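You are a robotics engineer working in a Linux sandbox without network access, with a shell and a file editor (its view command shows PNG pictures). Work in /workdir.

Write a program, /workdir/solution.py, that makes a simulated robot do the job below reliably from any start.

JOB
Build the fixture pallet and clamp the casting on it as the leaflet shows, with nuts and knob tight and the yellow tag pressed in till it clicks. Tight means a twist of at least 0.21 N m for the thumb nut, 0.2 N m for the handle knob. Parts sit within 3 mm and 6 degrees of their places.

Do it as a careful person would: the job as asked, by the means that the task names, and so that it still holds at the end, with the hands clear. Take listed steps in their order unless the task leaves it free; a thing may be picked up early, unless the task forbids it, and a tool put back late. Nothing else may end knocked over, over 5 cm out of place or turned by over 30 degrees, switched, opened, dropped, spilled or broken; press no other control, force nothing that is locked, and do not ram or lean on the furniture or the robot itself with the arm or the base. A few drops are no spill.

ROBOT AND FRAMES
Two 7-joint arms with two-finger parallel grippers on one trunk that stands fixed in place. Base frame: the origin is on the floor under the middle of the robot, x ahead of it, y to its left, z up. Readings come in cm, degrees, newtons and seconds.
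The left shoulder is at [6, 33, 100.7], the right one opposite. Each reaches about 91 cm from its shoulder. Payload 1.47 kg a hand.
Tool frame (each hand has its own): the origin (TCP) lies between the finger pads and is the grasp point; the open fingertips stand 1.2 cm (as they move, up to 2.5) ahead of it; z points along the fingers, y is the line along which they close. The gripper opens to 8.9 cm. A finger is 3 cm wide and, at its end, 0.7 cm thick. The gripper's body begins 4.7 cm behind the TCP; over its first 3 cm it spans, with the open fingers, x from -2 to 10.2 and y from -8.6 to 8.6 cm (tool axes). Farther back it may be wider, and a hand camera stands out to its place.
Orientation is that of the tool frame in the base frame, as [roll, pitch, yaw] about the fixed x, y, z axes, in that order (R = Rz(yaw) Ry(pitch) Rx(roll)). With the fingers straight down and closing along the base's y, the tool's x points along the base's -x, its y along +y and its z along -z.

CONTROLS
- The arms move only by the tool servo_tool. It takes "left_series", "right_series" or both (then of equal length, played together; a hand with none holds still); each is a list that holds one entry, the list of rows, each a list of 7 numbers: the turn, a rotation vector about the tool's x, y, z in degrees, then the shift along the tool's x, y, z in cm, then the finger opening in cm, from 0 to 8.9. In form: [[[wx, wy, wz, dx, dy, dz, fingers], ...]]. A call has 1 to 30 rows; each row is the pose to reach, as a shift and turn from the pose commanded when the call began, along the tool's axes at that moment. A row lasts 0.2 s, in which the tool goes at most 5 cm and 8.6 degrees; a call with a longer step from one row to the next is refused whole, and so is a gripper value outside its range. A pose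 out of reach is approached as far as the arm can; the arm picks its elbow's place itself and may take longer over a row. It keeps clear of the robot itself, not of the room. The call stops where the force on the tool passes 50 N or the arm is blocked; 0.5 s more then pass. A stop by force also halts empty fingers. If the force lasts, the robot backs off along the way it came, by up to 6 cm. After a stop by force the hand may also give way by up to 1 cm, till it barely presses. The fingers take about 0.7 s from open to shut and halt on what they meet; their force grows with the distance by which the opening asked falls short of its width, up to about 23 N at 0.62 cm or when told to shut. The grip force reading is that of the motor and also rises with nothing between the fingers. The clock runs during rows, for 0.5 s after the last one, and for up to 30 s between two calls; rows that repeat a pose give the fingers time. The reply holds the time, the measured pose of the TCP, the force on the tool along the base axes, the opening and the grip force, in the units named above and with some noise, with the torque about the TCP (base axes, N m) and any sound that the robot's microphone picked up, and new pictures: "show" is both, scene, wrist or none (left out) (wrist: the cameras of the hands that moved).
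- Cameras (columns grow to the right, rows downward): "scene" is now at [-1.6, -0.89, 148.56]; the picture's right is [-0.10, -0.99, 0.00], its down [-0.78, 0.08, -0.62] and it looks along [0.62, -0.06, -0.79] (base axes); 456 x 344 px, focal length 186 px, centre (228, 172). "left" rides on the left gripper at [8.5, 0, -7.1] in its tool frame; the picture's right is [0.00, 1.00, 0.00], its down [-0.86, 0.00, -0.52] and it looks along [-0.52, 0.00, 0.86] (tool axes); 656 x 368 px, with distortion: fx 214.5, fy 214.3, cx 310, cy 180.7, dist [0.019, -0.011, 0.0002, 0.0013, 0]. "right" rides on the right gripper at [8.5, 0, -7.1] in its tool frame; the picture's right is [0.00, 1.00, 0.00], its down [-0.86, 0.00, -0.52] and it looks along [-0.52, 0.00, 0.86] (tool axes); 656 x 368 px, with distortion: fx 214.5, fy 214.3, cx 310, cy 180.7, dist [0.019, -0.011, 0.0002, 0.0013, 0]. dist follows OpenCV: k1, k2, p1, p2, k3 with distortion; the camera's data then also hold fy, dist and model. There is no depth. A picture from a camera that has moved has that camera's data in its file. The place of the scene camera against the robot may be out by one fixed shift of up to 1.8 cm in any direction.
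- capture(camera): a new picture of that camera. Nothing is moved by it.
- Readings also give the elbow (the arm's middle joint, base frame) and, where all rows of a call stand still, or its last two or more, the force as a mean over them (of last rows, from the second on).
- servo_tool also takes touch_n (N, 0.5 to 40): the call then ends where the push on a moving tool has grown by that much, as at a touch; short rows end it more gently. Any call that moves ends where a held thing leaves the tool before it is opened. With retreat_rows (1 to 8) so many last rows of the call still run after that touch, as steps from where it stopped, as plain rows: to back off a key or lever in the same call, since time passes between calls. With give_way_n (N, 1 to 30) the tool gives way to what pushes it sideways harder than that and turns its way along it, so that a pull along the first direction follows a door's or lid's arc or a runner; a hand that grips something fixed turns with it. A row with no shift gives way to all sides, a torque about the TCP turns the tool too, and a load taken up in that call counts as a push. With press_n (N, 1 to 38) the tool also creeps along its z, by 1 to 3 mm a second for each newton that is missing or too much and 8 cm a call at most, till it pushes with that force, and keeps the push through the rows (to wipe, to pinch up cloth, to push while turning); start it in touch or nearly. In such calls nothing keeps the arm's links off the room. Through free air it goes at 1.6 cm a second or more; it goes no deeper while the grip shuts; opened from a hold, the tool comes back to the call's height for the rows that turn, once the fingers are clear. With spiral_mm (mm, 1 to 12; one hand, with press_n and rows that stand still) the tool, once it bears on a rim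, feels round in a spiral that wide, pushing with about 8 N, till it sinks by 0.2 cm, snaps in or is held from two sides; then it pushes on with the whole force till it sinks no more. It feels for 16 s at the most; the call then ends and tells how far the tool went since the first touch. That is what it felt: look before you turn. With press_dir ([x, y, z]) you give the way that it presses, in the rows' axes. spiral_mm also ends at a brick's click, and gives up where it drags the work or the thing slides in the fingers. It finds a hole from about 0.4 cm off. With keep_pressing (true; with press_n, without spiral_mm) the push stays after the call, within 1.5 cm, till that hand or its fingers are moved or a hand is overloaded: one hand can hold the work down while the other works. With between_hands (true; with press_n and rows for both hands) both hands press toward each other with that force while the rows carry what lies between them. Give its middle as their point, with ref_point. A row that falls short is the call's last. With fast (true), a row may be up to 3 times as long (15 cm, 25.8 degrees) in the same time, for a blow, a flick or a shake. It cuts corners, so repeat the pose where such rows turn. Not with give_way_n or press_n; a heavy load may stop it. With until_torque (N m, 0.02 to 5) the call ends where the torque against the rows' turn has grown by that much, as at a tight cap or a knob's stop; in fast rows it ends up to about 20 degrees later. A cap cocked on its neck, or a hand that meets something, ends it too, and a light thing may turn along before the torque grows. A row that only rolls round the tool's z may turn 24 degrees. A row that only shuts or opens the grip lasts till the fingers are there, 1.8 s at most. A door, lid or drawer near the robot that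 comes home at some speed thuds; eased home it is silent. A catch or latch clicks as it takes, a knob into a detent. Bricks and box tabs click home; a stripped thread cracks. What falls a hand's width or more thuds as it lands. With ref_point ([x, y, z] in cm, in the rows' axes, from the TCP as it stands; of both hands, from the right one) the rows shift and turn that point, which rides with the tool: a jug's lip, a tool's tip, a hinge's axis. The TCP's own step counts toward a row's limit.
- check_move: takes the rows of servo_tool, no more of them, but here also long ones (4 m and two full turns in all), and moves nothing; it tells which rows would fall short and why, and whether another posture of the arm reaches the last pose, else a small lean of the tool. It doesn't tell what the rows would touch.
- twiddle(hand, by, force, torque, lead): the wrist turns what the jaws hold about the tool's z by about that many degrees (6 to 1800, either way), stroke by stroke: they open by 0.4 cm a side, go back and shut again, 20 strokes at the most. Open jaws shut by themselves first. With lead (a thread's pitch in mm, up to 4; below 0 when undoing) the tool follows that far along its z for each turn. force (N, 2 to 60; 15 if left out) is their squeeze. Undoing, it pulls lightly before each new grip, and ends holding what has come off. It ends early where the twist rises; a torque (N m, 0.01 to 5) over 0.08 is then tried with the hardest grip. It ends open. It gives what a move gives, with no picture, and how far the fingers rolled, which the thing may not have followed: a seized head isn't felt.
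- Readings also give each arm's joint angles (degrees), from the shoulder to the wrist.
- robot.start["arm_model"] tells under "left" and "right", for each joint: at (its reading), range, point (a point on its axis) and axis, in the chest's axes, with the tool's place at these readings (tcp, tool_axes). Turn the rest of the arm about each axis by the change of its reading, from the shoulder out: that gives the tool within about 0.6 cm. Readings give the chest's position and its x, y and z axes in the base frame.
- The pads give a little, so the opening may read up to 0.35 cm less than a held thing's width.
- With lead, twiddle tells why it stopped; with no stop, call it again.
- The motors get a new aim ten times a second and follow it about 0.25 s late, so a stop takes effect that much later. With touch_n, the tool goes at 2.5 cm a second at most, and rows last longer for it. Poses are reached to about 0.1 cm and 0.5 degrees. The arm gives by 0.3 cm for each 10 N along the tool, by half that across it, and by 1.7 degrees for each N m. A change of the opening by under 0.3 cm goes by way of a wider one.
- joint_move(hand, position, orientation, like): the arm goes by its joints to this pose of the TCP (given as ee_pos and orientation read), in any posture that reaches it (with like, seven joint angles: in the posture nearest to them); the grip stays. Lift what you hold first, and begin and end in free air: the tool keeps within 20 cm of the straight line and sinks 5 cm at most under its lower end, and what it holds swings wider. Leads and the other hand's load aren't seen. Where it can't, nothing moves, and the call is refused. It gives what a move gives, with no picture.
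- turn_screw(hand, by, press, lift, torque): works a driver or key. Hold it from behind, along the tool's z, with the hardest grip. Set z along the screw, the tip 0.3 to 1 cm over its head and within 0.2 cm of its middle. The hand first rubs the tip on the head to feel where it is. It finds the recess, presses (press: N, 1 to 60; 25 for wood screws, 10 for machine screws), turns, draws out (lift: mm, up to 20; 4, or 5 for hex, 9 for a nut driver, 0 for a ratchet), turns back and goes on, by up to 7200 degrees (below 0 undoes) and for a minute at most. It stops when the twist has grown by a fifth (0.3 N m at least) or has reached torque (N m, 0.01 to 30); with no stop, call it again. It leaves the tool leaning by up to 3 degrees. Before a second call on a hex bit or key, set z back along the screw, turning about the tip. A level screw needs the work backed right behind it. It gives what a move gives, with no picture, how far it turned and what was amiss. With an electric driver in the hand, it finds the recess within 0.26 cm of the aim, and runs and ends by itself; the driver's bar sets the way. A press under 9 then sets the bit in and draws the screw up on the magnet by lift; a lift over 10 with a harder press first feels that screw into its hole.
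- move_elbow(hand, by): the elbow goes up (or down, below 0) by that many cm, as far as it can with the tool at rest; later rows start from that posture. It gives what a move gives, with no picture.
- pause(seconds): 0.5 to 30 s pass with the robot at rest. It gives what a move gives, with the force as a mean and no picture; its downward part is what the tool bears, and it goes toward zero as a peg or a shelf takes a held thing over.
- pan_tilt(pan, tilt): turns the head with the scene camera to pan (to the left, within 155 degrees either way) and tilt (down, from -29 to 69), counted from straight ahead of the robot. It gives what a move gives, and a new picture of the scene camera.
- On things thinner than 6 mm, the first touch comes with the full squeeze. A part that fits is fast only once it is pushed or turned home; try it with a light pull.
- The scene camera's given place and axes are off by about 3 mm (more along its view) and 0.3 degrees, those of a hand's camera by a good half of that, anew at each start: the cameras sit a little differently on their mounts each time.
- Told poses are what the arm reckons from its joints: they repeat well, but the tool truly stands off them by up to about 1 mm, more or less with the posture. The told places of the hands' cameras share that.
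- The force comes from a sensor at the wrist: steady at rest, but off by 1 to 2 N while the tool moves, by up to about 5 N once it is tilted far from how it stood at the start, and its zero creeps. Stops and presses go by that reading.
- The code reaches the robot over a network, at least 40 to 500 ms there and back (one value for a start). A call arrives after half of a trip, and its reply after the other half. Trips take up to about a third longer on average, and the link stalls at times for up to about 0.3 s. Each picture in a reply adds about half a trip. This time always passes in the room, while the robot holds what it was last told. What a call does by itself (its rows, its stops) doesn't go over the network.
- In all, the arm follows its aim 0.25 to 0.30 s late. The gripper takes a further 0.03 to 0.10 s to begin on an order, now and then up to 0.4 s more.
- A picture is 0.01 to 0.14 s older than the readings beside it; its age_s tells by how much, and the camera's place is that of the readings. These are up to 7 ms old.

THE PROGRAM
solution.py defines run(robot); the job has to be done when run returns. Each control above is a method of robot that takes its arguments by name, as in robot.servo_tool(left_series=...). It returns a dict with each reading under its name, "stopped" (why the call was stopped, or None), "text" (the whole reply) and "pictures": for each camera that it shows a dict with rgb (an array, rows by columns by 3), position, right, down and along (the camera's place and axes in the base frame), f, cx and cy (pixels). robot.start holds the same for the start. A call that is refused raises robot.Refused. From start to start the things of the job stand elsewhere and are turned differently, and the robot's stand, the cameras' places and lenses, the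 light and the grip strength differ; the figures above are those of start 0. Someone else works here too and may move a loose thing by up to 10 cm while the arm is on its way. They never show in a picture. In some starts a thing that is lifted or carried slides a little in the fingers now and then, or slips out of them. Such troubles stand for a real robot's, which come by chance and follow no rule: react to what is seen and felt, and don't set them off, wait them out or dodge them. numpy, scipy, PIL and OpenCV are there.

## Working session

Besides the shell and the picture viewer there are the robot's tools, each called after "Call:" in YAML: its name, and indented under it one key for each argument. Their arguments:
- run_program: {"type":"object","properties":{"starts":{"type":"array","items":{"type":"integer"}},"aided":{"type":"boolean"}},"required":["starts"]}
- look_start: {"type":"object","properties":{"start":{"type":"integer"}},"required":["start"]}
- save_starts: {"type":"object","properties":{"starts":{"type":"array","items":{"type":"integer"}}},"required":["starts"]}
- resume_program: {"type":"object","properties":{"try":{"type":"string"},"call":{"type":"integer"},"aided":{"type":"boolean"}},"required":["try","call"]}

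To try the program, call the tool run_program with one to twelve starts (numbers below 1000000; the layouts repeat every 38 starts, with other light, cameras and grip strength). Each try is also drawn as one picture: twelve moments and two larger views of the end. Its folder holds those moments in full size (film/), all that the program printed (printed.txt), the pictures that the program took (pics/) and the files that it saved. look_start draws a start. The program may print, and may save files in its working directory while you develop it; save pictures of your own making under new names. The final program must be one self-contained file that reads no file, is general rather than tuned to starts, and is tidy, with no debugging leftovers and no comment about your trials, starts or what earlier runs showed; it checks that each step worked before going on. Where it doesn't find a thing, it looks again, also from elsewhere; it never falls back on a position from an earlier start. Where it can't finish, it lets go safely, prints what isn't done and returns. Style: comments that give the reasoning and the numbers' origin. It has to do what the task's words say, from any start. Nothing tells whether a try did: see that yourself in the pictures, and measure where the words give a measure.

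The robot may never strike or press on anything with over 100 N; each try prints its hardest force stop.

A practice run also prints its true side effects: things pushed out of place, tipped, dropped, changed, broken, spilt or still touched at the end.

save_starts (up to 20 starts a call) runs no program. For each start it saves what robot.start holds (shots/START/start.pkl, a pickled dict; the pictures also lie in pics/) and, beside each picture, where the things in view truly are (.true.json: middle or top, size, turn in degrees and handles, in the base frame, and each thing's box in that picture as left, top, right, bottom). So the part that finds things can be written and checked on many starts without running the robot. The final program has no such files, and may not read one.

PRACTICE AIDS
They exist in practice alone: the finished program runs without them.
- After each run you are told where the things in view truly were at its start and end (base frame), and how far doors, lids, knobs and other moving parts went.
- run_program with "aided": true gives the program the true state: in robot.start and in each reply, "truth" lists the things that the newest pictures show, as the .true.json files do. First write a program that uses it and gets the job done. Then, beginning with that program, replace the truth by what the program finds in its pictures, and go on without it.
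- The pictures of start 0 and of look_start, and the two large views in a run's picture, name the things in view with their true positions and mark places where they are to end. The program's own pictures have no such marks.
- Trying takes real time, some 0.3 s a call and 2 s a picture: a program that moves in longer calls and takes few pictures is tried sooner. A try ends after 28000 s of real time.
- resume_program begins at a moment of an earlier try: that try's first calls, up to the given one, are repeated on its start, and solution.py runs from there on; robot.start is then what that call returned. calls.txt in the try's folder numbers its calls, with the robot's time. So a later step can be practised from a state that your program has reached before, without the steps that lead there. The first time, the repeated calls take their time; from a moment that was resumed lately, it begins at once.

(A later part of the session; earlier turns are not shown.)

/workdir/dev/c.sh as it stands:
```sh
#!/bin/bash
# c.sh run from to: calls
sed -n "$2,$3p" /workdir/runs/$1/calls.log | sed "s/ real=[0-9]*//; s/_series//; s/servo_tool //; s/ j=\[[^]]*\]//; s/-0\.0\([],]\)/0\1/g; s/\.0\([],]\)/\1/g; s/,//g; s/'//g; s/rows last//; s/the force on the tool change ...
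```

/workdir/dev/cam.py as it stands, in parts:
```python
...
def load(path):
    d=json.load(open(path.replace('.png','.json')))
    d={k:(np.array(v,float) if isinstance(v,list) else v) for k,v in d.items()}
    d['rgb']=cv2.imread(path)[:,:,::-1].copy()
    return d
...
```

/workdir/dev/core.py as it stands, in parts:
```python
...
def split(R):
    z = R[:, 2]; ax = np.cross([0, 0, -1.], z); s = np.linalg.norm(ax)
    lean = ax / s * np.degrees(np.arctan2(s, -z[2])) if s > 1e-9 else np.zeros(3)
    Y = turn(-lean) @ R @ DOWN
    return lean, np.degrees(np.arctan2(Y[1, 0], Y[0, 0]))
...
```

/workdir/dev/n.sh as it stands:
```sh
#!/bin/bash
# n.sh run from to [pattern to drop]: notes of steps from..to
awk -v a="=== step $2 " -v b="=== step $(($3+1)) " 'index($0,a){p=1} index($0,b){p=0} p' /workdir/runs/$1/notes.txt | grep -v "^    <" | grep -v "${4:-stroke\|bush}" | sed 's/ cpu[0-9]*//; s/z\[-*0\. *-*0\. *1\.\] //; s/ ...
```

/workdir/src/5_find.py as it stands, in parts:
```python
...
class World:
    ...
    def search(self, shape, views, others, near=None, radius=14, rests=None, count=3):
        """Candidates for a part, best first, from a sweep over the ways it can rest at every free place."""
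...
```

```bash
cd /workdir && dev/n.sh 014_start4 11 11; dev/c.sh 014_start4 396 416 200; echo; dev/n.sh 014_start12 9 9 | head -12 ; dev/c.sh 014_start12 322 332 180
```

```text
[394 845s] === step 11 sleeve real 1514
[394 845s] plan <sleeve [ 71.09 -22. 80.05] yaw 0 m0.74> right cost 4.6 True lean 45->45 w 1.8 hold [-0.6 0 2.15] goal [72.57 18.58 81.65]
[396 861s] snap25 sleeve look 0.72 was 0.74 [-0.02 -0.04 0 ] TRUE[-0.07 0.05 0.05] tilt 0/0
[396 861s] plan <sleeve [ 71.07 -22.05 80.05] yaw 0 m0.74> right cost 4.1 True lean 45->45 w 1.8 hold [-0.6 0 2.15] goal [72.57 18.58 81.65]
[400 868s] gripped 1.72 [-0.07 0.02 0.07] [-0.04 0 0.14]
[400 868s] snap26 sleeve hold 0.56 TRUE[-0.09 0.03 0.05] tilt 0/0
[402 876s] snap27 sleeve hold 0.13 TRUE[-0.23 -0.21 -2.29] tilt 10/0
[406 881s] peck [0 0.] left 9.78 of 11.55 [0.05 0.06] [-0.3 0 0.6]
[414 894s] snap28 sleeve seated 0.49 [-0.09 -0.02 4.67] 0.0 TRUE[-1.08 -1.65 0.78] tilt 27/0
[416 903s] snap29 sleeve seated 0.18 [-0.1 -0.07 5.41] 0.0 
[416 903s] fitted sleeve 8.16 None
[416 903s] === step 14 finger real 1620
[416 903s] plan <finger [51.01 -5.19 76.1 ] yaw 38 m0.71> left cost 2.8 True lean 15->15 w 4.8 hold [ 1. 0 1.98] goal [71.71 17.89 86.6 ]
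[417 909s] snap30 finger look 0.70 was 0.71 [-0.02 -0.02 0 ] TRUE[-0.09 0.11 0 ] tilt 0/0 yaw 0
[418 915s] second look <finger [51. -5.19 76.1 ] yaw 38 m0.79>
[418 915s] snap31 finger second 0.79 TRUE[-0.1 0.09 0 ] tilt 0/0 yaw 0
[418 915s] snap32 finger second 0.79 TRUE[-0.1 0.09 0 ] tilt 0/0 yaw 0
[418 915s] plan <finger [51. -5.19 76.1 ] yaw 38 m0.79> left cost 2.5 True lean 0->0 w 1.8 hold [ 0 0 2.2] goal [71.71 17.89 86.6 ]
[421 921s] gripped 1.81 [ 0.01 0.02 -0.07] [0.2 0.1 0.26]
[421 921s] snap33 finger hold 0.35 TRUE[ 0.01 -0.01 0 ] tilt 0/0 yaw -0
[424 930s] snap34 finger hold 0.42 TRUE[-0.02 -0.04 -0.04] tilt 0/0 yaw 0
[427 934s] peck [0 0.] left 2.36 of 2.65 [-0.05 -0.04] [-1.2 0.8 0 ]
[431 938s] peck [-0.08 -0.06] left 2.26 of 2.65 [-0.1 0.02] [-0.8 0.7 -0.1]
[434 942s] peck [ 0.02 -0.1 ] left 2.38 of 2.65 [-0.02 -0.03] [-0.9 0.3 0.2]
[437 945s] peck [ 0.1 -0.04] left 2.40 of 2.65 [ 0.05 -0.02] [-1.1 0.6 0.1]
[440 948s] peck [0.08 0.06] left 2.30 of 2.65 [ 0.01 -0.01] [-0.8 0.2 -0.1]
[442 951s] peck [-0.02 0.1 ] left -0.05 of 2.65 [-0.07 0.1 ] [-0.5 -0.3 -0.7]
[445 958s] trial finger twist 0.12 (-8,3)-150 IN TRUE[0.07 0.01 0.05] tilt 0/0 yaw -0
[451 969s] trial finger twist 0.20 (-13,7)-33 (-8,0)-70 F[ 4. -2. -0.] (-8,2)-156 IN TRUE[ 0.1 -0.05 -0.01] tilt 0/1 yaw 0
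[457 979s] trial finger twist 0.30 (-12,-14)-35 (-5,-14)-36 F[1. 3. 3.] (-5,-13)-35 TRUE[ 0.06 -0.05 0 ] tilt 1/1 yaw -0
[463 990s] trial finger circle 0.12 (5,3)-33 (2,3)-70 F[-2. -1. -1.] (4,0)-143 IN TRUE[ 0.12 -0.04 0.02] tilt 0/1 yaw 0
[466 996s] trial finger circle 0.20 (-7,2)-141 IN TRUE[ 0.12 -0.04 0.04] tilt 0/0 yaw 0
[472 1008s] trial finger circle 0.30 (-15,-1)-35 (-11,-2)-69 F[ 5. 0 -1.] (-9,0)-151 IN TRUE[ 0.1 -0.03 0.04] tilt 0/0 yaw 0
[475 1014s] trial finger give 0.12 (-7,-3)-149 IN TRUE[ 0.02 -0.06 0.06] tilt 0/0 yaw -0
[480 1025s] trial finger give 0.20 (-14,-1)-38 (-8,2)-75 F[ 1. -2. -1.] (-9,2)-148 IN TRUE[ 0.04 0.01 -0.03] tilt 0/0 yaw 0
[485 1035s] trial finger give 0.30 (-19,5)-32 (-15,3)-35 F[ 1. 0 2.] (-11,2)-160 IN TRUE[ 0.1 -0.05 0.05] tilt 0/0 yaw 0
[489 1042s] trial finger spiral 0.12 (-8,-6)-144 IN TRUE[0.06 0.01 0.01] tilt 0/0 yaw -0
[495 1063s] trial finger spiral 0.20 (17,-14)-20 (-3,-1)-604 F[0 0 0.] (-1,-1)-153 IN TRUE[ 0.08 -0.02 0.02] tilt 1/1 yaw 0
[501 1084s] trial finger spiral 0.30 (16,33)-13 (4,5)-610 F[ 0 0 0.] (3,2)-153 IN TRUE[ 0.09 -0.02 0.02] tilt 1/1 yaw -0
[503 1087s] snap35 finger hold 0.52 TRUE[ 0.03 -0.12 -0.01] tilt 1/1 yaw -0
[505 1090s] peck [0 0.] left -0.07 of 2.65 [-0.01 -0.04] [ 0.1 0 -0.8]
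[508 1094s] snap36 finger seated 0.16 [ 0.08 0.1 -0.89] 0.5 TRUE[-0.19 -0.09 -2.81] tilt 7/0 yaw -2
[509 1100s] snap37 finger seated 0.19 [-0.15 0.12 -0.29] 1.6 TRUE[ 0.04 -0.11 -3.41] tilt 7/0 yaw -0
[509 1100s] fitted finger -0.07 None
[509 1100s] === step 16 washer real 2066
[509 1100s] plan <washer [ 47.59 -22. 76.65] yaw 0 m0.90> left cost 2.1 True lean 15->15 w 2.3 hold [-0.5 0 2.19] goal [72.57 18.58 87.7 ]
[510 1104s] snap38 washer look 0.89 was 0.90 [-0.01 0.01 0 ] TRUE[-0.08 -0.01 -0.05] tilt 0/0
[510 1104s] plan <washer [ 47.58 -21.99 76.65] yaw 0 m0.90> left cost 1.9 True lean 15->15 w 2.3 hold [-0.5 0 2.19] goal [72.57 18.58 87.7 ]
[514 1110s] gripped 2.29 [-0.02 -0.03 -0.08] [-0.25 0 0.19]
[514 1110s] snap39 washer hold 0.60 TRUE[-0.08 0.01 0.05] tilt 1/0
[516 1116s] snap40 washer hold 0.21 TRUE[-0.01 0.03 0.02] tilt 2/0
[519 1121s] peck [0 0.] left -0.10 of 1.65 [0.01 0.06] [-0.2 0.5 -0.1]
[522 1126s] trial washer twist 0.12 (-4,6)-132 IN TRUE[-0.03 0.02 -0.03] tilt 2/0
[528 1137s] trial washer twist 0.20 (9,6)-33 (8,7)-40 F[-4. 0 4.] (2,10)-110 IN TRUE[0.02 0.02 0 ] tilt 2/0
[534 1148s] trial washer twist 0.30 (16,-30)-14 (20,-23)-16 F[ 1. 0 5.] (28,-20)-12 TRUE[-0.02 0.08 -0.03] tilt 1/0
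[540 1160s] trial washer circle 0.12 (12,3)-32 (5,0)-63 F[-3. 1. -0.] (5,-1)-114 IN TRUE[ 0.01 0.04 -0.04] tilt 1/0
[546 1171s] trial washer circle 0.20 (14,10)-28 (7,3)-63 F[-3. -1. 0.] (6,-2)-117 IN TRUE[-0.02 0.03 0.03] tilt 2/0
[552 1183s] trial washer circle 0.30 (28,19)-17 (7,3)-60 F[-5. 0 1.] (6,0)-92 TRUE[-0.01 0.05 -0.02] tilt 2/0
[555 1189s] trial washer give 0.12 (-6,4)-108 IN TRUE[-0.05 0 0.01] tilt 1/0
[558 1195s] trial washer give 0.20 (-2,10)-117 IN TRUE[-0.04 0.07 0.02] tilt 1/0
[563 1204s] trial washer give 0.30 (-31,-8)-13 (-31,-12)-13 F[1. 0 3.] (-30,-12)-13 TRUE[ 0.02 0 -0.02] tilt 1/0
[566 1210s] trial washer spiral 0.12 (1,6)-125 IN TRUE[ 0.01 -0.01 -0.05] tilt 1/0
[572 1228s] trial washer spiral 0.20 (13,8)-31 (2,10)-502 F[ 1. 0 1.] (2,7)-124 IN TRUE[-0.04 0.05 -0.05] tilt 2/1
[578 1246s] trial washer spiral 0.30 (-18,10)-28 (5,8)-500 F[ 0 0 1.] (6,8)-121 IN TRUE[0 0.02 -0.01] tilt 2/1
[580 1248s] snap41 washer hold 0.27 TRUE[-0.01 -0.04 0.05] tilt 2/1
[582 1252s] peck [0 0.] left -0.12 of 1.65 [ 0.03 -0.01] [ 0.3 0.1 -0.3]
[585 1256s] snap42 washer seated 0.05 [-0.11 0.18 0.23] 0.0 TRUE[ 0.13 -0.06 -4.08] tilt 7/0
[586 1260s] snap43 washer seated 0.04 [0.09 0.12 1.53] 0.0 TRUE[-0.07 0.01 -5.38] tilt 7/0
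[586 1260s] fitted washer -0.12 None
[588 1265s] END real 2452.14
396 t=861.4 {right: 15 [-17.62 42.79 42.75 34.45 -24.73 21.14 8.9] show: wrist} p=[70.2 -21.06 86.63] o=[179.9 -45 -44.6] F=[0 -0.2 -0.2] T=[-0.04 -0.01 -0.01] gap=8.88 
397 t=863.4 {right: 3 [-0.18 0 0.28 1.13 0.12 -0.9 3.2]} p=[70.26 -21.3 88.03] o=[179.9 -45 -45.3] F=[-0.4 -0.1 -0.3] T=[-0.04 -0.06 0.02] gap=3.15 
398 t=864.2 {right: 1 [0.31 0 -0.21 -0.01 -0.01 -0.06 3.2]} p=[70.26 -21.22 88.04] o=[179.9 -45 -44.8] F=[0.2 -0.1 -0.4] T=[-0.06 -0.01 -0.03] gap=3.15 
399 t=867.5 {right: 13 [0 0 0 -4.31 -0.01 4.31 3.2] touch_n: 7} p=[70.26 -21.26 82.04] o=[179.9 -45 -44.8] F=[0.2 -0.1 0] T=[-0.02 0.03 -0.03] gap=3.15 
400 t=868.5 {right: 1 [0 0 0 0 0 0 0] show: wrist} p=[70.25 -21.24 82.04] o=[179.9 -45 -44.8] F=[0.2 -0.2 0] T=[0 0.01 -0.01] gap=1.72 
401 t=870.5 {right: 6 [0 0 0 2.83 0 -2.83 0]} p=[70.25 -21.22 86.03] o=[-180 -45 -44.9] F=[0 -0.2 -0.6] T=[-0.03 0 -0.01] gap=1.76 TRUE[-1.65 -0.02  1.66] tilt 2/0 
402 t=875.6 {right: 22 [74.18 0 -74.18 -10.65 -28.74 -26.43 0] show: wrist} p=[71.92 17.57 97.38] o=[179.9 -45.2 60] F=[-0.2 0 2.4] T=[-0.29 0.14 -0.03] gap=1.72 TRUE[-1.84 -0.1   1.4 ] tilt 10/0 
403 t=877.0 {right: 3 [0.1 -0.2 0 -1.25 0 1.35 0]} p=[71.92 17.57 95.41] o=[-179.9 -44.5 59.9] F=[-1.5 -1.4 2.4] T=[-0.39 0.24 -0.02] gap=1.72 TRUE[-1.9  -0.08  1.23] tilt 14/1 
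404 t=877.8 {right: 1 [-0.03 0.5 -0.07 0.15 0 -0.04 0]} p=[71.96 17.62 95.38] o=[-179.9 -45.1 59.9] F=[-1.1 -1.8 1.1] T=[-0.4 0.2 -0.02] gap=1.72 TRUE[-1.87 -0.05  1.23] tilt 15/0 
405 t=879.8 {right: 24 [0 0 0 -8.37 0.01 8.34 0] touch_n: 5} p=[72 17.57 93.35] o=[180 -45.1 59.8] F=[-0.7 -0.2 0.8] T=[-0.31 0.16 -0.03] gap=1.72 TRUE[-2.07 -0.09  0.84] tilt 24/0 STOP 7: touch; the 
406 t=881.0 {right: 20 [0 0 0 -6.94 0.07 6.89 0] touch_n: 5} p=[72.01 17.7 93.42] o=[-179.9 -45.2 59.8] F=[-0.3 0 0.6] T=[-0.26 0.14 -0.02] gap=1.72 TRUE[-2.08 -0.08  0.79] tilt 25/0 STOP 3: touch; th
407 t=883.5 {right: 30 [0 0 0 -6.28 0.01 6.26 0] touch_n: 12} p=[72.07 17.6 92.14] o=[179.8 -45.4 59.9] F=[-0.2 0 1.2] T=[-0.3 0.12 -0.04] gap=1.76 TRUE[-2.29 -0.06  0.18] tilt 35/0 STOP 10: touch; th
408 t=885.3 {right: 29 [0 0 0 -6.05 0.12 6.08 0] touch_n: 12} p=[72.04 17.63 92.05] o=[179.7 -45.6 60.4] F=[-0.2 0.2 0.8] T=[-0.24 0.11 -0.03] gap=1.76 TRUE[-2.24 -0.03  0.1 ] tilt 36/1 STOP 6: touch;
409 t=887.0 {right: 29 [0 0 0 -5.97 0.07 6.02 0] touch_n: 12} p=[72.12 17.59 91.94] o=[-179.8 -45.4 59.9] F=[-0.5 -0.1 1.1] T=[-0.28 0.12 -0.04] gap=1.72 TRUE[-2.29 -0.04  0.04] tilt 37/0 STOP 6: touc
410 t=888.8 {right: 28 [0 0 0 -5.9 0.16 5.95 0] touch_n: 12} p=[72.05 17.57 91.82] o=[180 -45.5 59.9] F=[-0.7 -1.1 1.6] T=[-0.33 0.14 -0.03] gap=1.72 TRUE[-2.28 -0.09  0.02] tilt 38/0 STOP 5: touch; t
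411 t=890.7 {right: 28 [0 0 0 -5.85 0.11 5.83 0] touch_n: 12} p=[72.01 17.64 91.8] o=[179.9 -45.6 60] F=[-0.6 -0.7 1.4] T=[-0.27 0.14 -0.02] gap=1.72 TRUE[-2.26 -0.11 -0.13] tilt 39/1 STOP 6: touch; t
412 t=891.7 {right: 1 [0 0 0 0 0 0 2.52]} p=[72.01 17.74 91.78] o=[179.9 -45.6 60] F=[0.3 1.2 0.8] T=[-0.21 0.09 -0.04] gap=2.56 
413 t=892.8 {right: 2 [0 0 0 1.07 0 -1.06 2.52]} p=[71.97 17.75 93.32] o=[179.9 -45.6 60] F=[0.4 0.9 0.9] T=[-0.19 0.11 -0.01] gap=2.56 
414 t=894.2 {right: 1 [0 0 0 0 0 0 8.9] show: wrist} p=[71.98 17.75 93.3] o=[179.9 -45.6 60] F=[0.3 1.2 0.9] T=[-0.23 0.11 -0.03] gap=8.84 
415 t=899.4 {right: 21 [-23.74 -41.32 56.64 -40.76 0.77 -62.56 8.9]} p=[36.24 -46.07 108.14] o=[-180 0.3 0] F=[0.1 0.7 -0.4] T=[-0.11 0.04 -0.02] gap=8.84 
416 t=903.1 {left: 15 [-17.03 13.8 -76.8 34.19 26.67 17.5 8.9] show: wrist} p=[70.2 19.32 90.39] o=[159.9 -0.3 77.8] F=[-0.2 -0.1 -0.3] T=[0.01 -0.04 -0.01] gap=8.88 

[321 761s] === step 9 handle block real 1195
[321 761s] plan <handle block [41.56 35.24 75.1 ] yaw 154 m0.81> left cost 2.0 True lean 15->15 w 4.8 hold [0.5 0 1.88] goal [42.82 6.05 78. ]
[322 766s] snap21 handle block look 0.55 was 0.81 [-0.03 -0.01 0 ] TRUE[-0.03 -0.02 0 ] tilt 0/0 yaw -0
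[322 766s] plan <handle block [41.53 35.22 75.1 ] yaw 154 m0.81> left cost 1.5 True lean 15->15 w 4.8 hold [0.5 0 1.88] goal [42.82 6.05 78. ]
[326 773s] gripped 0.0 [0 0.06 -0.05] [0.02 0 0.08]
[327 775s] MISHAP the fingers did not close well on the handle block
[331 780s] plan <handle block [41.53 35.22 75.1 ] yaw 154 m0.81> left cost 1.5 True lean 15->15 w 4.8 hold [0.5 0 1.88] goal [42.82 6.05 78. ]
[332 782s] snap22 handle block look -0.07 was 0.81 [1.86 0.18 0 ] TRUE[ 4.21 -2.01 0 ] tilt 0/0 yaw -3
[333 787s] second look <handle block ?>
[335 796s] seek <handle block [47.69 33.41 75.1 ] yaw 152 m0.81>
[335 796s] plan <handle block [47.69 33.41 75.1 ] yaw 152 m0.81> left cost 1.9 True lean 15->15 w 4.8 hold [0.5 0 1.88] goal [42.82 6.05 78. ]
[336 801s] snap23 handle block look 0.57 was 0.81 [-0.05 0.04 0 ] TRUE[-0.04 -0.05 0 ] tilt 0/0 yaw 1
322 t=766.5 {left: 20 [-16.16 -8.63 -123.59 -0.26 33.51 3.57 8.9] show: wrist} p=[41.52 35.19 86.49] o=[-180 15 -25.6] F=[0.7 -0.4 -0.2] T=[0.09 0.11 0] gap=8.88 
323 t=768.8 {left: 6 [0.02 0 0.08 1.76 -0.06 6.52 6.2]} p=[41.52 35.19 79.77] o=[-180 15.1 -25.6] F=[0.3 -0.5 0.5] T=[0.09 0.04 0] gap=6.17 
324 t=769.8 {left: 1 [0.02 0.1 0.08 0.02 -0.06 0.03 6.2]} p=[41.61 35.28 79.78] o=[-180 15 -25.6] F=[0.6 -0.5 0.1] T=[0.11 0.09 0] gap=6.17 
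325 t=771.8 {left: 6 [0 0 0 0.7 0 2.61 6.2] touch_n: 7} p=[41.59 35.29 77.03] o=[179.9 15.1 -25.6] F=[1.1 -0.6 0.1] T=[0.11 0.16 0] gap=6.17 
326 t=773.2 {left: 1 [0 0 0 0 0 0 0] show: wrist} p=[41.57 35.3 77.02] o=[-180 15 -25.6] F=[0.9 -0.4 0.1] T=[0.08 0.13 0.01] gap=0.0 
327 t=774.8 {left: 1 [0 0 0 0 0 0 5.5]} p=[41.57 35.3 77.02] o=[-180 15 -25.6] F=[0.7 -0.4 0.5] T=[0.07 0.09 0.01] gap=5.52 
328 t=776.6 {left: 5 [0 0 0 -2.69 0 -10.05 5.5]} p=[41.55 35.29 87.38] o=[-180 15 -25.6] F=[0.5 -0.4 -0.1] T=[0.1 0.07 -0.01] gap=5.52 
329 t=778.0 {left: 1 [0 0 0 0 0 0 8.9]} p=[41.56 35.28 87.43] o=[-180 15 -25.6] F=[0.4 -0.2 0] T=[0.06 0.05 0] gap=8.88 
330 t=779.0 {right: 1 [0 0 0 0 0 0 8.9]} p=[35.97 -46.01 107.87] o=[-179.8 0.2 0.1] F=[0.2 1.1 -0.4] T=[-0.16 0.02 -0.03] gap=8.88 
331 t=780.0 {right: 1 [0 0 0 0 0 0 8.9]} p=[35.97 -46.01 107.87] o=[-179.8 0.2 0.1] F=[0.2 1.1 -0.6] T=[-0.16 0.03 -0.02] gap=8.88 
332 t=781.7 {left: 4 [0.02 0 0.08 0.26 0.03 0.93 8.9] show: wrist} p=[41.54 35.26 86.49] o=[179.9 15.1 -25.6] F=[0.5 -0.4 0.3] T=[0.09 0.06 -0.01] gap=8.88 
```

```bash
cd /workdir && dev/n.sh 014_start8 11 11 | head -8; sed -n 397,402p runs/014_start8/calls.log | cut -c1-420; echo; dev/n.sh 014_start23 14 14 | grep -v trial | head -48 | cut -c1-130
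```

```text
[391 1007s] === step 11 sleeve real 1674
[391 1007s] plan <sleeve [ 65.93 -39.07 80.05] yaw 0 m0.73> right cost 2.7 True lean 30->30 w 1.8 hold [-0.6 0 3.65] goal [67.45 8.51 81.65]
[393 1017s] snap30 sleeve look 0.81 was 0.73 [ 0.01 -0.01 0 ] TRUE[0.06 0.07 0.05] tilt 0/0
[393 1017s] plan <sleeve [ 65.94 -39.07 80.05] yaw 0 m0.73> right cost 2.3 True lean 30->30 w 1.8 hold [-0.6 0 3.65] goal [67.45 8.51 81.65]
[397 1025s] gripped 1.71 [0 0.03 0 ] [-0.25 0 0.26]
[397 1025s] snap31 sleeve hold 0.71 TRUE[0.08 0.04 0.05] tilt 0/0
[399 1032s] snap32 sleeve hold 0.45 TRUE[ 0.11 0 -0.03] tilt 0/0
[402 1036s] MISHAP the right arm does not get there
397 t=1024.8 real=1692 servo_tool {'right_series': '1rows last [-0.0, 0.0, -0.0, 0.0, -0.0, -0.0, 0.0]', 'show': 'wrist'} p=[65.02, -40.0, 83.45] o=[-179.9, -30.0, 45.3] F=[0.8, -0.6, -0.6] T=[0.12, 0.06, 0.06] gap=1.71 j=[106.7, -55.3, -112.4, 111.8, -41.6, 33.4, -35.8] 
398 t=1027.3 real=1696 servo_tool {'right_series': '6rows last [0.0, 0.0, -0.0, 1.99, -0.01, -3.47, 0.0]'} p=[65.03, -40.09, 87.47] o=[-179.9, -29.9, 45.3] F=[0.7, -0.4, -1.1] T=[0.09, 0.06, 0.04] gap=1.71 j=[104.0, -52.9, -107.3, 111.1, -38.7, 37.8, -36.2] TRUE[0.09 0.03 0.01] tilt 0/0 
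399 t=1031.9 real=1703 servo_tool {'right_series': '18rows last [-22.71, 0.13, 39.25, 36.17, -33.35, 8.02, 0.0]', 'show': 'wrist'} p=[66.33, 6.54, 98.44] o=[-180.0, -29.6, 1.5] F=[0.5, -1.3, -1.6] T=[0.18, -0.03, 0.09] gap=1.71 j=[175.2, -67.9, -89.5, 73.4, -96.2, 85.4, 67.9] TRUE[ 0.08 -0.    0.08] tilt 0/0 right hand out of reach, approached as far as the arm can: row 16 (row 16: joint 1 at its end (1 is at the sho
400 t=1033.6 real=1705 servo_tool {'right_series': '3rows last [-0.75, 0.4, 1.3, -0.84, -1.95, 1.24, 0.0]'} p=[66.31, 6.63, 98.37] o=[180.0, -29.5, 1.6] F=[0.4, -1.5, -1.5] T=[0.2, -0.03, 0.12] gap=1.71 j=[175.3, -69.0, -88.2, 73.4, -97.6, 86.3, 67.7] TRUE[ 0.14 -0.01  0.03] tilt 0/0 right hand out of reach, approached as far as the arm can: row 1 (row 1: joint 1 at its end (1 is at the shoulder); short by 0.5 cm and
401 t=1034.8 real=1707 servo_tool {'right_series': '3rows last [-0.79, 0.5, 1.39, -0.78, -1.86, 1.19, 0.0]'} p=[66.31, 6.62, 98.35] o=[-180.0, -29.5, 1.1] F=[0.3, -1.4, -1.5] T=[0.2, -0.06, 0.09] gap=1.71 j=[175.5, -68.9, -88.3, 73.1, -97.6, 86.5, 68.2] TRUE[0.1  0.07 0.1 ] tilt 0/0 right hand out of reach, approached as far as the arm can: row 1 (row 1: joint 1 at its end (1 is at the shoulder); short by 0.5 cm and 
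402 t=1036.1 real=1709 servo_tool {'right_series': '3rows last [-0.55, 0.5, 0.96, -0.79, -1.87, 1.16, 0.0]'} p=[66.3, 6.63, 98.22] o=[-180.0, -29.5, 1.1] F=[0.4, -1.4, -1.6] T=[0.19, -0.03, 0.09] gap=1.71 j=[175.5, -69.0, -88.4, 73.3, -97.7, 86.4, 68.3] TRUE[ 0.12 -0.02  0.08] tilt 0/0 right hand out of reach, approached as far as the arm can: row 1 (row 1: joint 1 at its end (1 is at the shoulder); short by 0.5 cm a

[483 1144s] === step 14 finger real 2004
[483 1144s] plan <finger [36.54 -8.45 75.47] z[0.01 0.42 0.91] yaw -94 m0.68 lean> left cost 2.4 True lean 5->30 w 1.8 hold [ 1. 0
[485 1154s] snap32 finger look 0.81 was 0.68 [ 0.05 -0.01 0 ] TRUE[-0.09 0.06 -0.07] tilt 24/25 yaw 0
[486 1159s] second look <finger [36.59 -8.48 75.5 ] z[ 0.02 -0.44 -0.9 ] yaw 85 m0.67 lean>
[486 1159s] snap33 finger second 0.67 TRUE[-0.09 0.08 -0.1 ] tilt 24/154 yaw 0
[486 1159s] snap34 finger second 0.67 TRUE[-0.09 0.08 -0.1 ] tilt 24/154 yaw 0
[486 1159s] plan <finger [36.59 -8.48 75.5 ] z[ 0.02 -0.44 -0.9 ] yaw 85 m0.67 lean> left cost 3.2 True lean 41->15 w 1.8 hold [0 
[487 1166s] snap35 finger look 0.73 was 0.67 [ 0.04 -0.04 0 ] TRUE[-0.14 0.12 -0.1 ] tilt 24/154 yaw -0
[487 1166s] plan <finger [36.59 -8.48 75.5 ] z[ 0.02 -0.44 -0.9 ] yaw 85 m0.67 lean> left cost 2.8 True lean 41->15 w 1.8 hold [0 
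[491 1174s] gripped 1.78 [ 0.04 -0.09 0.04] [ 0.21 -0.1 0 ]
[491 1174s] snap36 finger hold 0.49 TRUE[ 0.01 0.07 -0.1 ] tilt 24/26 yaw 0
[493 1181s] snap37 finger hold 0.14 TRUE[-0.01 0.01 -0.02] tilt 3/0 yaw -0
[496 1186s] peck [0 0.] left 2.60 of 2.65 [ 0.08 -0.08] [-0.5 0.3 0.2]
[499 1190s] peck [0.08 0.06] left 2.58 of 2.65 [0.11 0.09] [-0.5 -0.1 0.1]
[502 1194s] peck [-0.02 0.1 ] left 2.57 of 2.65 [-0.01 0.06] [-0.6 -0.1 0 ]
[505 1198s] peck [-0.1 0.04] left 2.58 of 2.65 [-0.07 0.05] [-0.7 0.4 0.2]
[508 1202s] peck [-0.08 -0.06] left 2.57 of 2.65 [-0.07 -0.06] [-0.2 0.3 0.6]
[511 1205s] peck [ 0.02 -0.1 ] left 2.55 of 2.65 [-0.01 -0.11] [-0.3 0.3 -0.1]
[514 1209s] peck [ 0.1 -0.04] left 2.54 of 2.65 [ 0.18 -0.05] [-0.6 0.2 0.5]
[517 1213s] peck [0.16 0.13] left 2.54 of 2.65 [0.23 0.07] [-0.5 0.1 0.3]
[520 1217s] peck [0.08 0.19] left 2.53 of 2.65 [0.1 0.13] [-0.4 -0.3 0.6]
[523 1221s] peck [-0.03 0.21] left 2.56 of 2.65 [0 0.16] [-0.7 0.3 0.3]
[526 1225s] peck [-0.13 0.16] left 2.53 of 2.65 [-0.05 0.03] [-0.7 0.4 0.4]
[529 1229s] peck [-0.19 0.08] left 2.55 of 2.65 [-0.23 -0.05] [-0.3 0.1 0.5]
[532 1233s] peck [-0.21 -0.03] left 2.54 of 2.65 [-0.17 -0.16] [-0.3 -0.1 1. ]
[535 1237s] peck [-0.16 -0.13] left 2.53 of 2.65 [-0.11 -0.29] [-0.6 -0.2 0.4]
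[538 1241s] peck [-0.08 -0.19] left 2.50 of 2.65 [ 0 -0.34] [-0.8 -0.1 0.3]
[541 1244s] peck [ 0.03 -0.21] left 2.50 of 2.65 [ 0.15 -0.32] [-1. -0.5 0.3]
[544 1248s] peck [ 0.13 -0.16] left 2.53 of 2.65 [ 0.21 -0.25] [-0.8 0.2 0.9]
[547 1252s] peck [ 0.19 -0.08] left 2.50 of 2.65 [ 0.27 -0.14] [-0.5 -0.1 0.2]
[550 1256s] peck [0.21 0.03] left 2.51 of 2.65 [ 0.38 -0.05] [-0.4 0 0.6]
[550 1256s] MISHAP the finger does not go in
[553 1262s] seek <finger ?>
[554 1266s] seek <finger [61.52 12.55 78.1 ] z[-0.64 -0.77 0 ] yaw -40 m0.64>
[556 1269s] plan <finger [ 67.25 -18.26 74.5 ] yaw -103 m0.77> left cost inf 
[556 1269s] plan <post [ 70.29 -16.02 77.3 ] yaw 0 m0.61> right cost 4.6 False lean 15->15 w 2.1 hold [-0.21 0 2.17] goal [ 44.34 
[558 1282s] snap38 post look 0.66 was 0.61 [0.06 0.04 0 ] TRUE[-0.05 0.08 0 ] tilt 0/0
[558 1282s] plan <post [ 70.35 -15.98 77.3 ] yaw 0 m0.61> right cost 4.3 False lean 15->15 w 2.1 hold [-0.21 0 2.17] goal [ 44.34 
[562 1290s] gripped 2.06 [ 0.04 0.04 -0.04] [ 0.05 0 0.19]
[562 1290s] snap39 post hold 0.51 TRUE[-0.06 0.04 0 ] tilt 0/0
[564 1296s] snap40 post hold 0.55 TRUE[0 0.13 0.01] tilt 0/0
[570 1306s] plan <finger [ 67.25 -18.26 74.5 ] yaw -103 m0.77> left cost 5.1 True lean 30->30 w 4.8 hold [-1. 0 1.98] goal [61.66 
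[572 1316s] snap41 finger look 0.82 was 0.77 [0.09 0.05 0 ] TRUE[-0.13 0.01 0 ] tilt 180/0 yaw 0
[572 1316s] plan <finger [ 67.33 -18.21 74.5 ] yaw -103 m0.77> left cost 4.3 True lean 30->30 w 4.8 hold [-1. 0 1.98] goal [61.66 
[576 1323s] gripped 4.79 [-0.12 0.03 0.11] [-0.02 -0.1 0.22]
[576 1323s] snap42 finger hold 0.73 TRUE[-0.04 -0.02 0 ] tilt 180/0 yaw -1
[578 1329s] snap43 finger hold 0.31 TRUE[-0.01 -0.05 0.07] tilt 180/0 yaw -1
[581 1333s] peck [0 0.] left 2.36 of 2.65 [ 0.05 -0.04] [-0.4 0.5 0 ]
```

```bash
cd /workdir && python - <<'EOF'
import re,glob,collections,pickle,numpy as np
st=pickle.load(open('shots/4/start.pkl','rb'))
for s in ('left','right'):
    m=st['arm_model'][s]
    print(s,[ (j['range']) for j in m['joints']] if 'joints' in m else m)
print([ (j['point'],j['axis']) for j in m['joints']][:3])
for d in sorted(glob.glob('runs/01[34]*')):
    J={'left':[],'right':[]}; park={'left':[],'right':[]}; oor=[]
    for l in open(d+'/calls.log'):
        js=re.findall(r'p=\[([^]]*)\].*?j=\[([^]]*)\]',l); sides=[s for s in ('left','right') if s+'_series' in l]
        for s,(p,j) in zip(sides,js):
            p,j=np.array(eval(p)),np.array(eval(j)); J[s].append(j)
            if abs(p[2]-108)<.5 and abs(abs(p[1])-46)<1: park[s].append(j)
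        if 'out of reach' in l: oor.append(l.split()[0]+':'+re.search(r'row \d+ \(row \d+: ([^;(]*)',l).group(1)[:22] if re.search(r'row \d+ \(row \d+: ([^;(]*)',l) else l.split()[0])
    print(d[5:],'oor',oor[:8])
    for s in J:
        a=np.array(J[s]); print('  ',s,a.min(0).round().astype(int),a.max(0).round().astype(int),'parked j1-3',[tuple(j[:3].round().astype(int).tolist()) for j in park[s]][:7])
EOF
grep -h spiral runs/014*/calls.log | grep -v "it sank and bears" | sed 's/.*gap=[0-9.]* j=[^]]*\]//; s/TRUE[^t]*tilt [0-9/]*//' | cut -c1-260
```

```text
left {'at': [39.81, -13.5, -1.87, 111.83, -0.37, 81.57, -141.91], 'range': [[-175.0, 175.0], [-116.0, 118.0], [-175.0, 175.0], [-3.0, 181.0], [-175.0, 175.0], [-95.0, 178.0], [-175.0, 175.0]], 'point': [[6.0, 33.0, 0.0], [6.0, 33.0, 0.0], [0.75, 37.38, 28.49], [4.77, 34.24, 29.72], [32.38, 12.71, 32.42], [32.38, 12.71, 32.42], [38.37, 8.01, 22.73]], 'axis': [[0.0, 0.0, -1.0], [0.6402, 0.7682, 0.0], [0.1793, -0.1495, -0.9724], [0.6155, 0.7881, -0.0076], [-0.7791, 0.6099, 0.145], [0.6163, 0.7875, -0.0012], [-0.0005, 0.0019, 1.0]], 'slides': [False, False, False, False, False, False, False], 'tcp': [38.38, 7.98, 7.75], 'tool_axes': [[-1.0, -0.0007, -0.0005], [-0.0007, 1.0, -0.0019], [0.0005, -0.0019, -1.0]]}
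right {'at': [75.75, -40.79, -40.77, 118.5, -25.42, 94.18, -139.36], 'range': [[-175.0, 175.0], [-116.0, 118.0], [-175.0, 175.0], [-3.0, 181.0], [-175.0, 175.0], [-95.0, 178.0], [-175.0, 175.0]], 'point': [[6.0, -33.0, 0.0], [6.0, -33.0, 0.0], [1.29, -51.55, 22.18], [5.35, -49.48, 24.78], [33.05, -30.09, 34.29], [33.05, -30.09, 34.29], [38.83, -25.16, 24.59]], 'axis': [[0.0, 0.0, 1.0], [-0.9692, 0.2462, 0.0], [-0.1608, -0.6332, 0.7571], [-0.6123, 0.6656, 0.4266], [0.757, 0.6492, 0.0736], [-0.6509, 0.7592, -0.0017], [0.0017, -0.0009, -1.0]], 'slides': [False, False, False, False, False, False, False], 'tcp': [38.86, -25.17, 9.61], 'tool_axes': [[-1.0, 0.0006, -0.0017], [0.0006, 1.0, -0.0009], [0.0017, -0.0009, -1.0]]}
  the right tool went since the first touch: [-0.08, -0.03, -6.88]
  the right tool went since the first touch: [0.07, 0.03, -6.88]
  the right tool went since the first touch: [0.06, 0.34, -7.61]
  yaw -0 the left tool went since the first touch: [0.03, -0.12, -0.04]
  the right tool went since the first touch: [-0.02, -0.32, -8.03]
  the right tool went since the first touch: [0.06, 0.09, -0.07]
  the right tool went since the first touch: [-0.19, -0.01, -7.93]
  
  the right tool went since the first touch: [-0.01, -0.22, -8.01]
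  the right tool went since the first touch: [0.08, 0.04, 0.0]
  the right tool went since the first touch: [-0.04, 0.12, -6.87]
  the right tool went since the first touch: [-0.11, 0.16, -0.01]
  the right tool went since the first touch: [0.08, -0.09, -0.04]
  the right tool went since the first touch: [-0.05, 0.03, -0.19]
  yaw -0 the left tool went since the first touch: [0.01, 0.06, -0.09]Traceback (most recent call last):
  File "<stdin>", line 6, in <module>
KeyError: 'joints'
```

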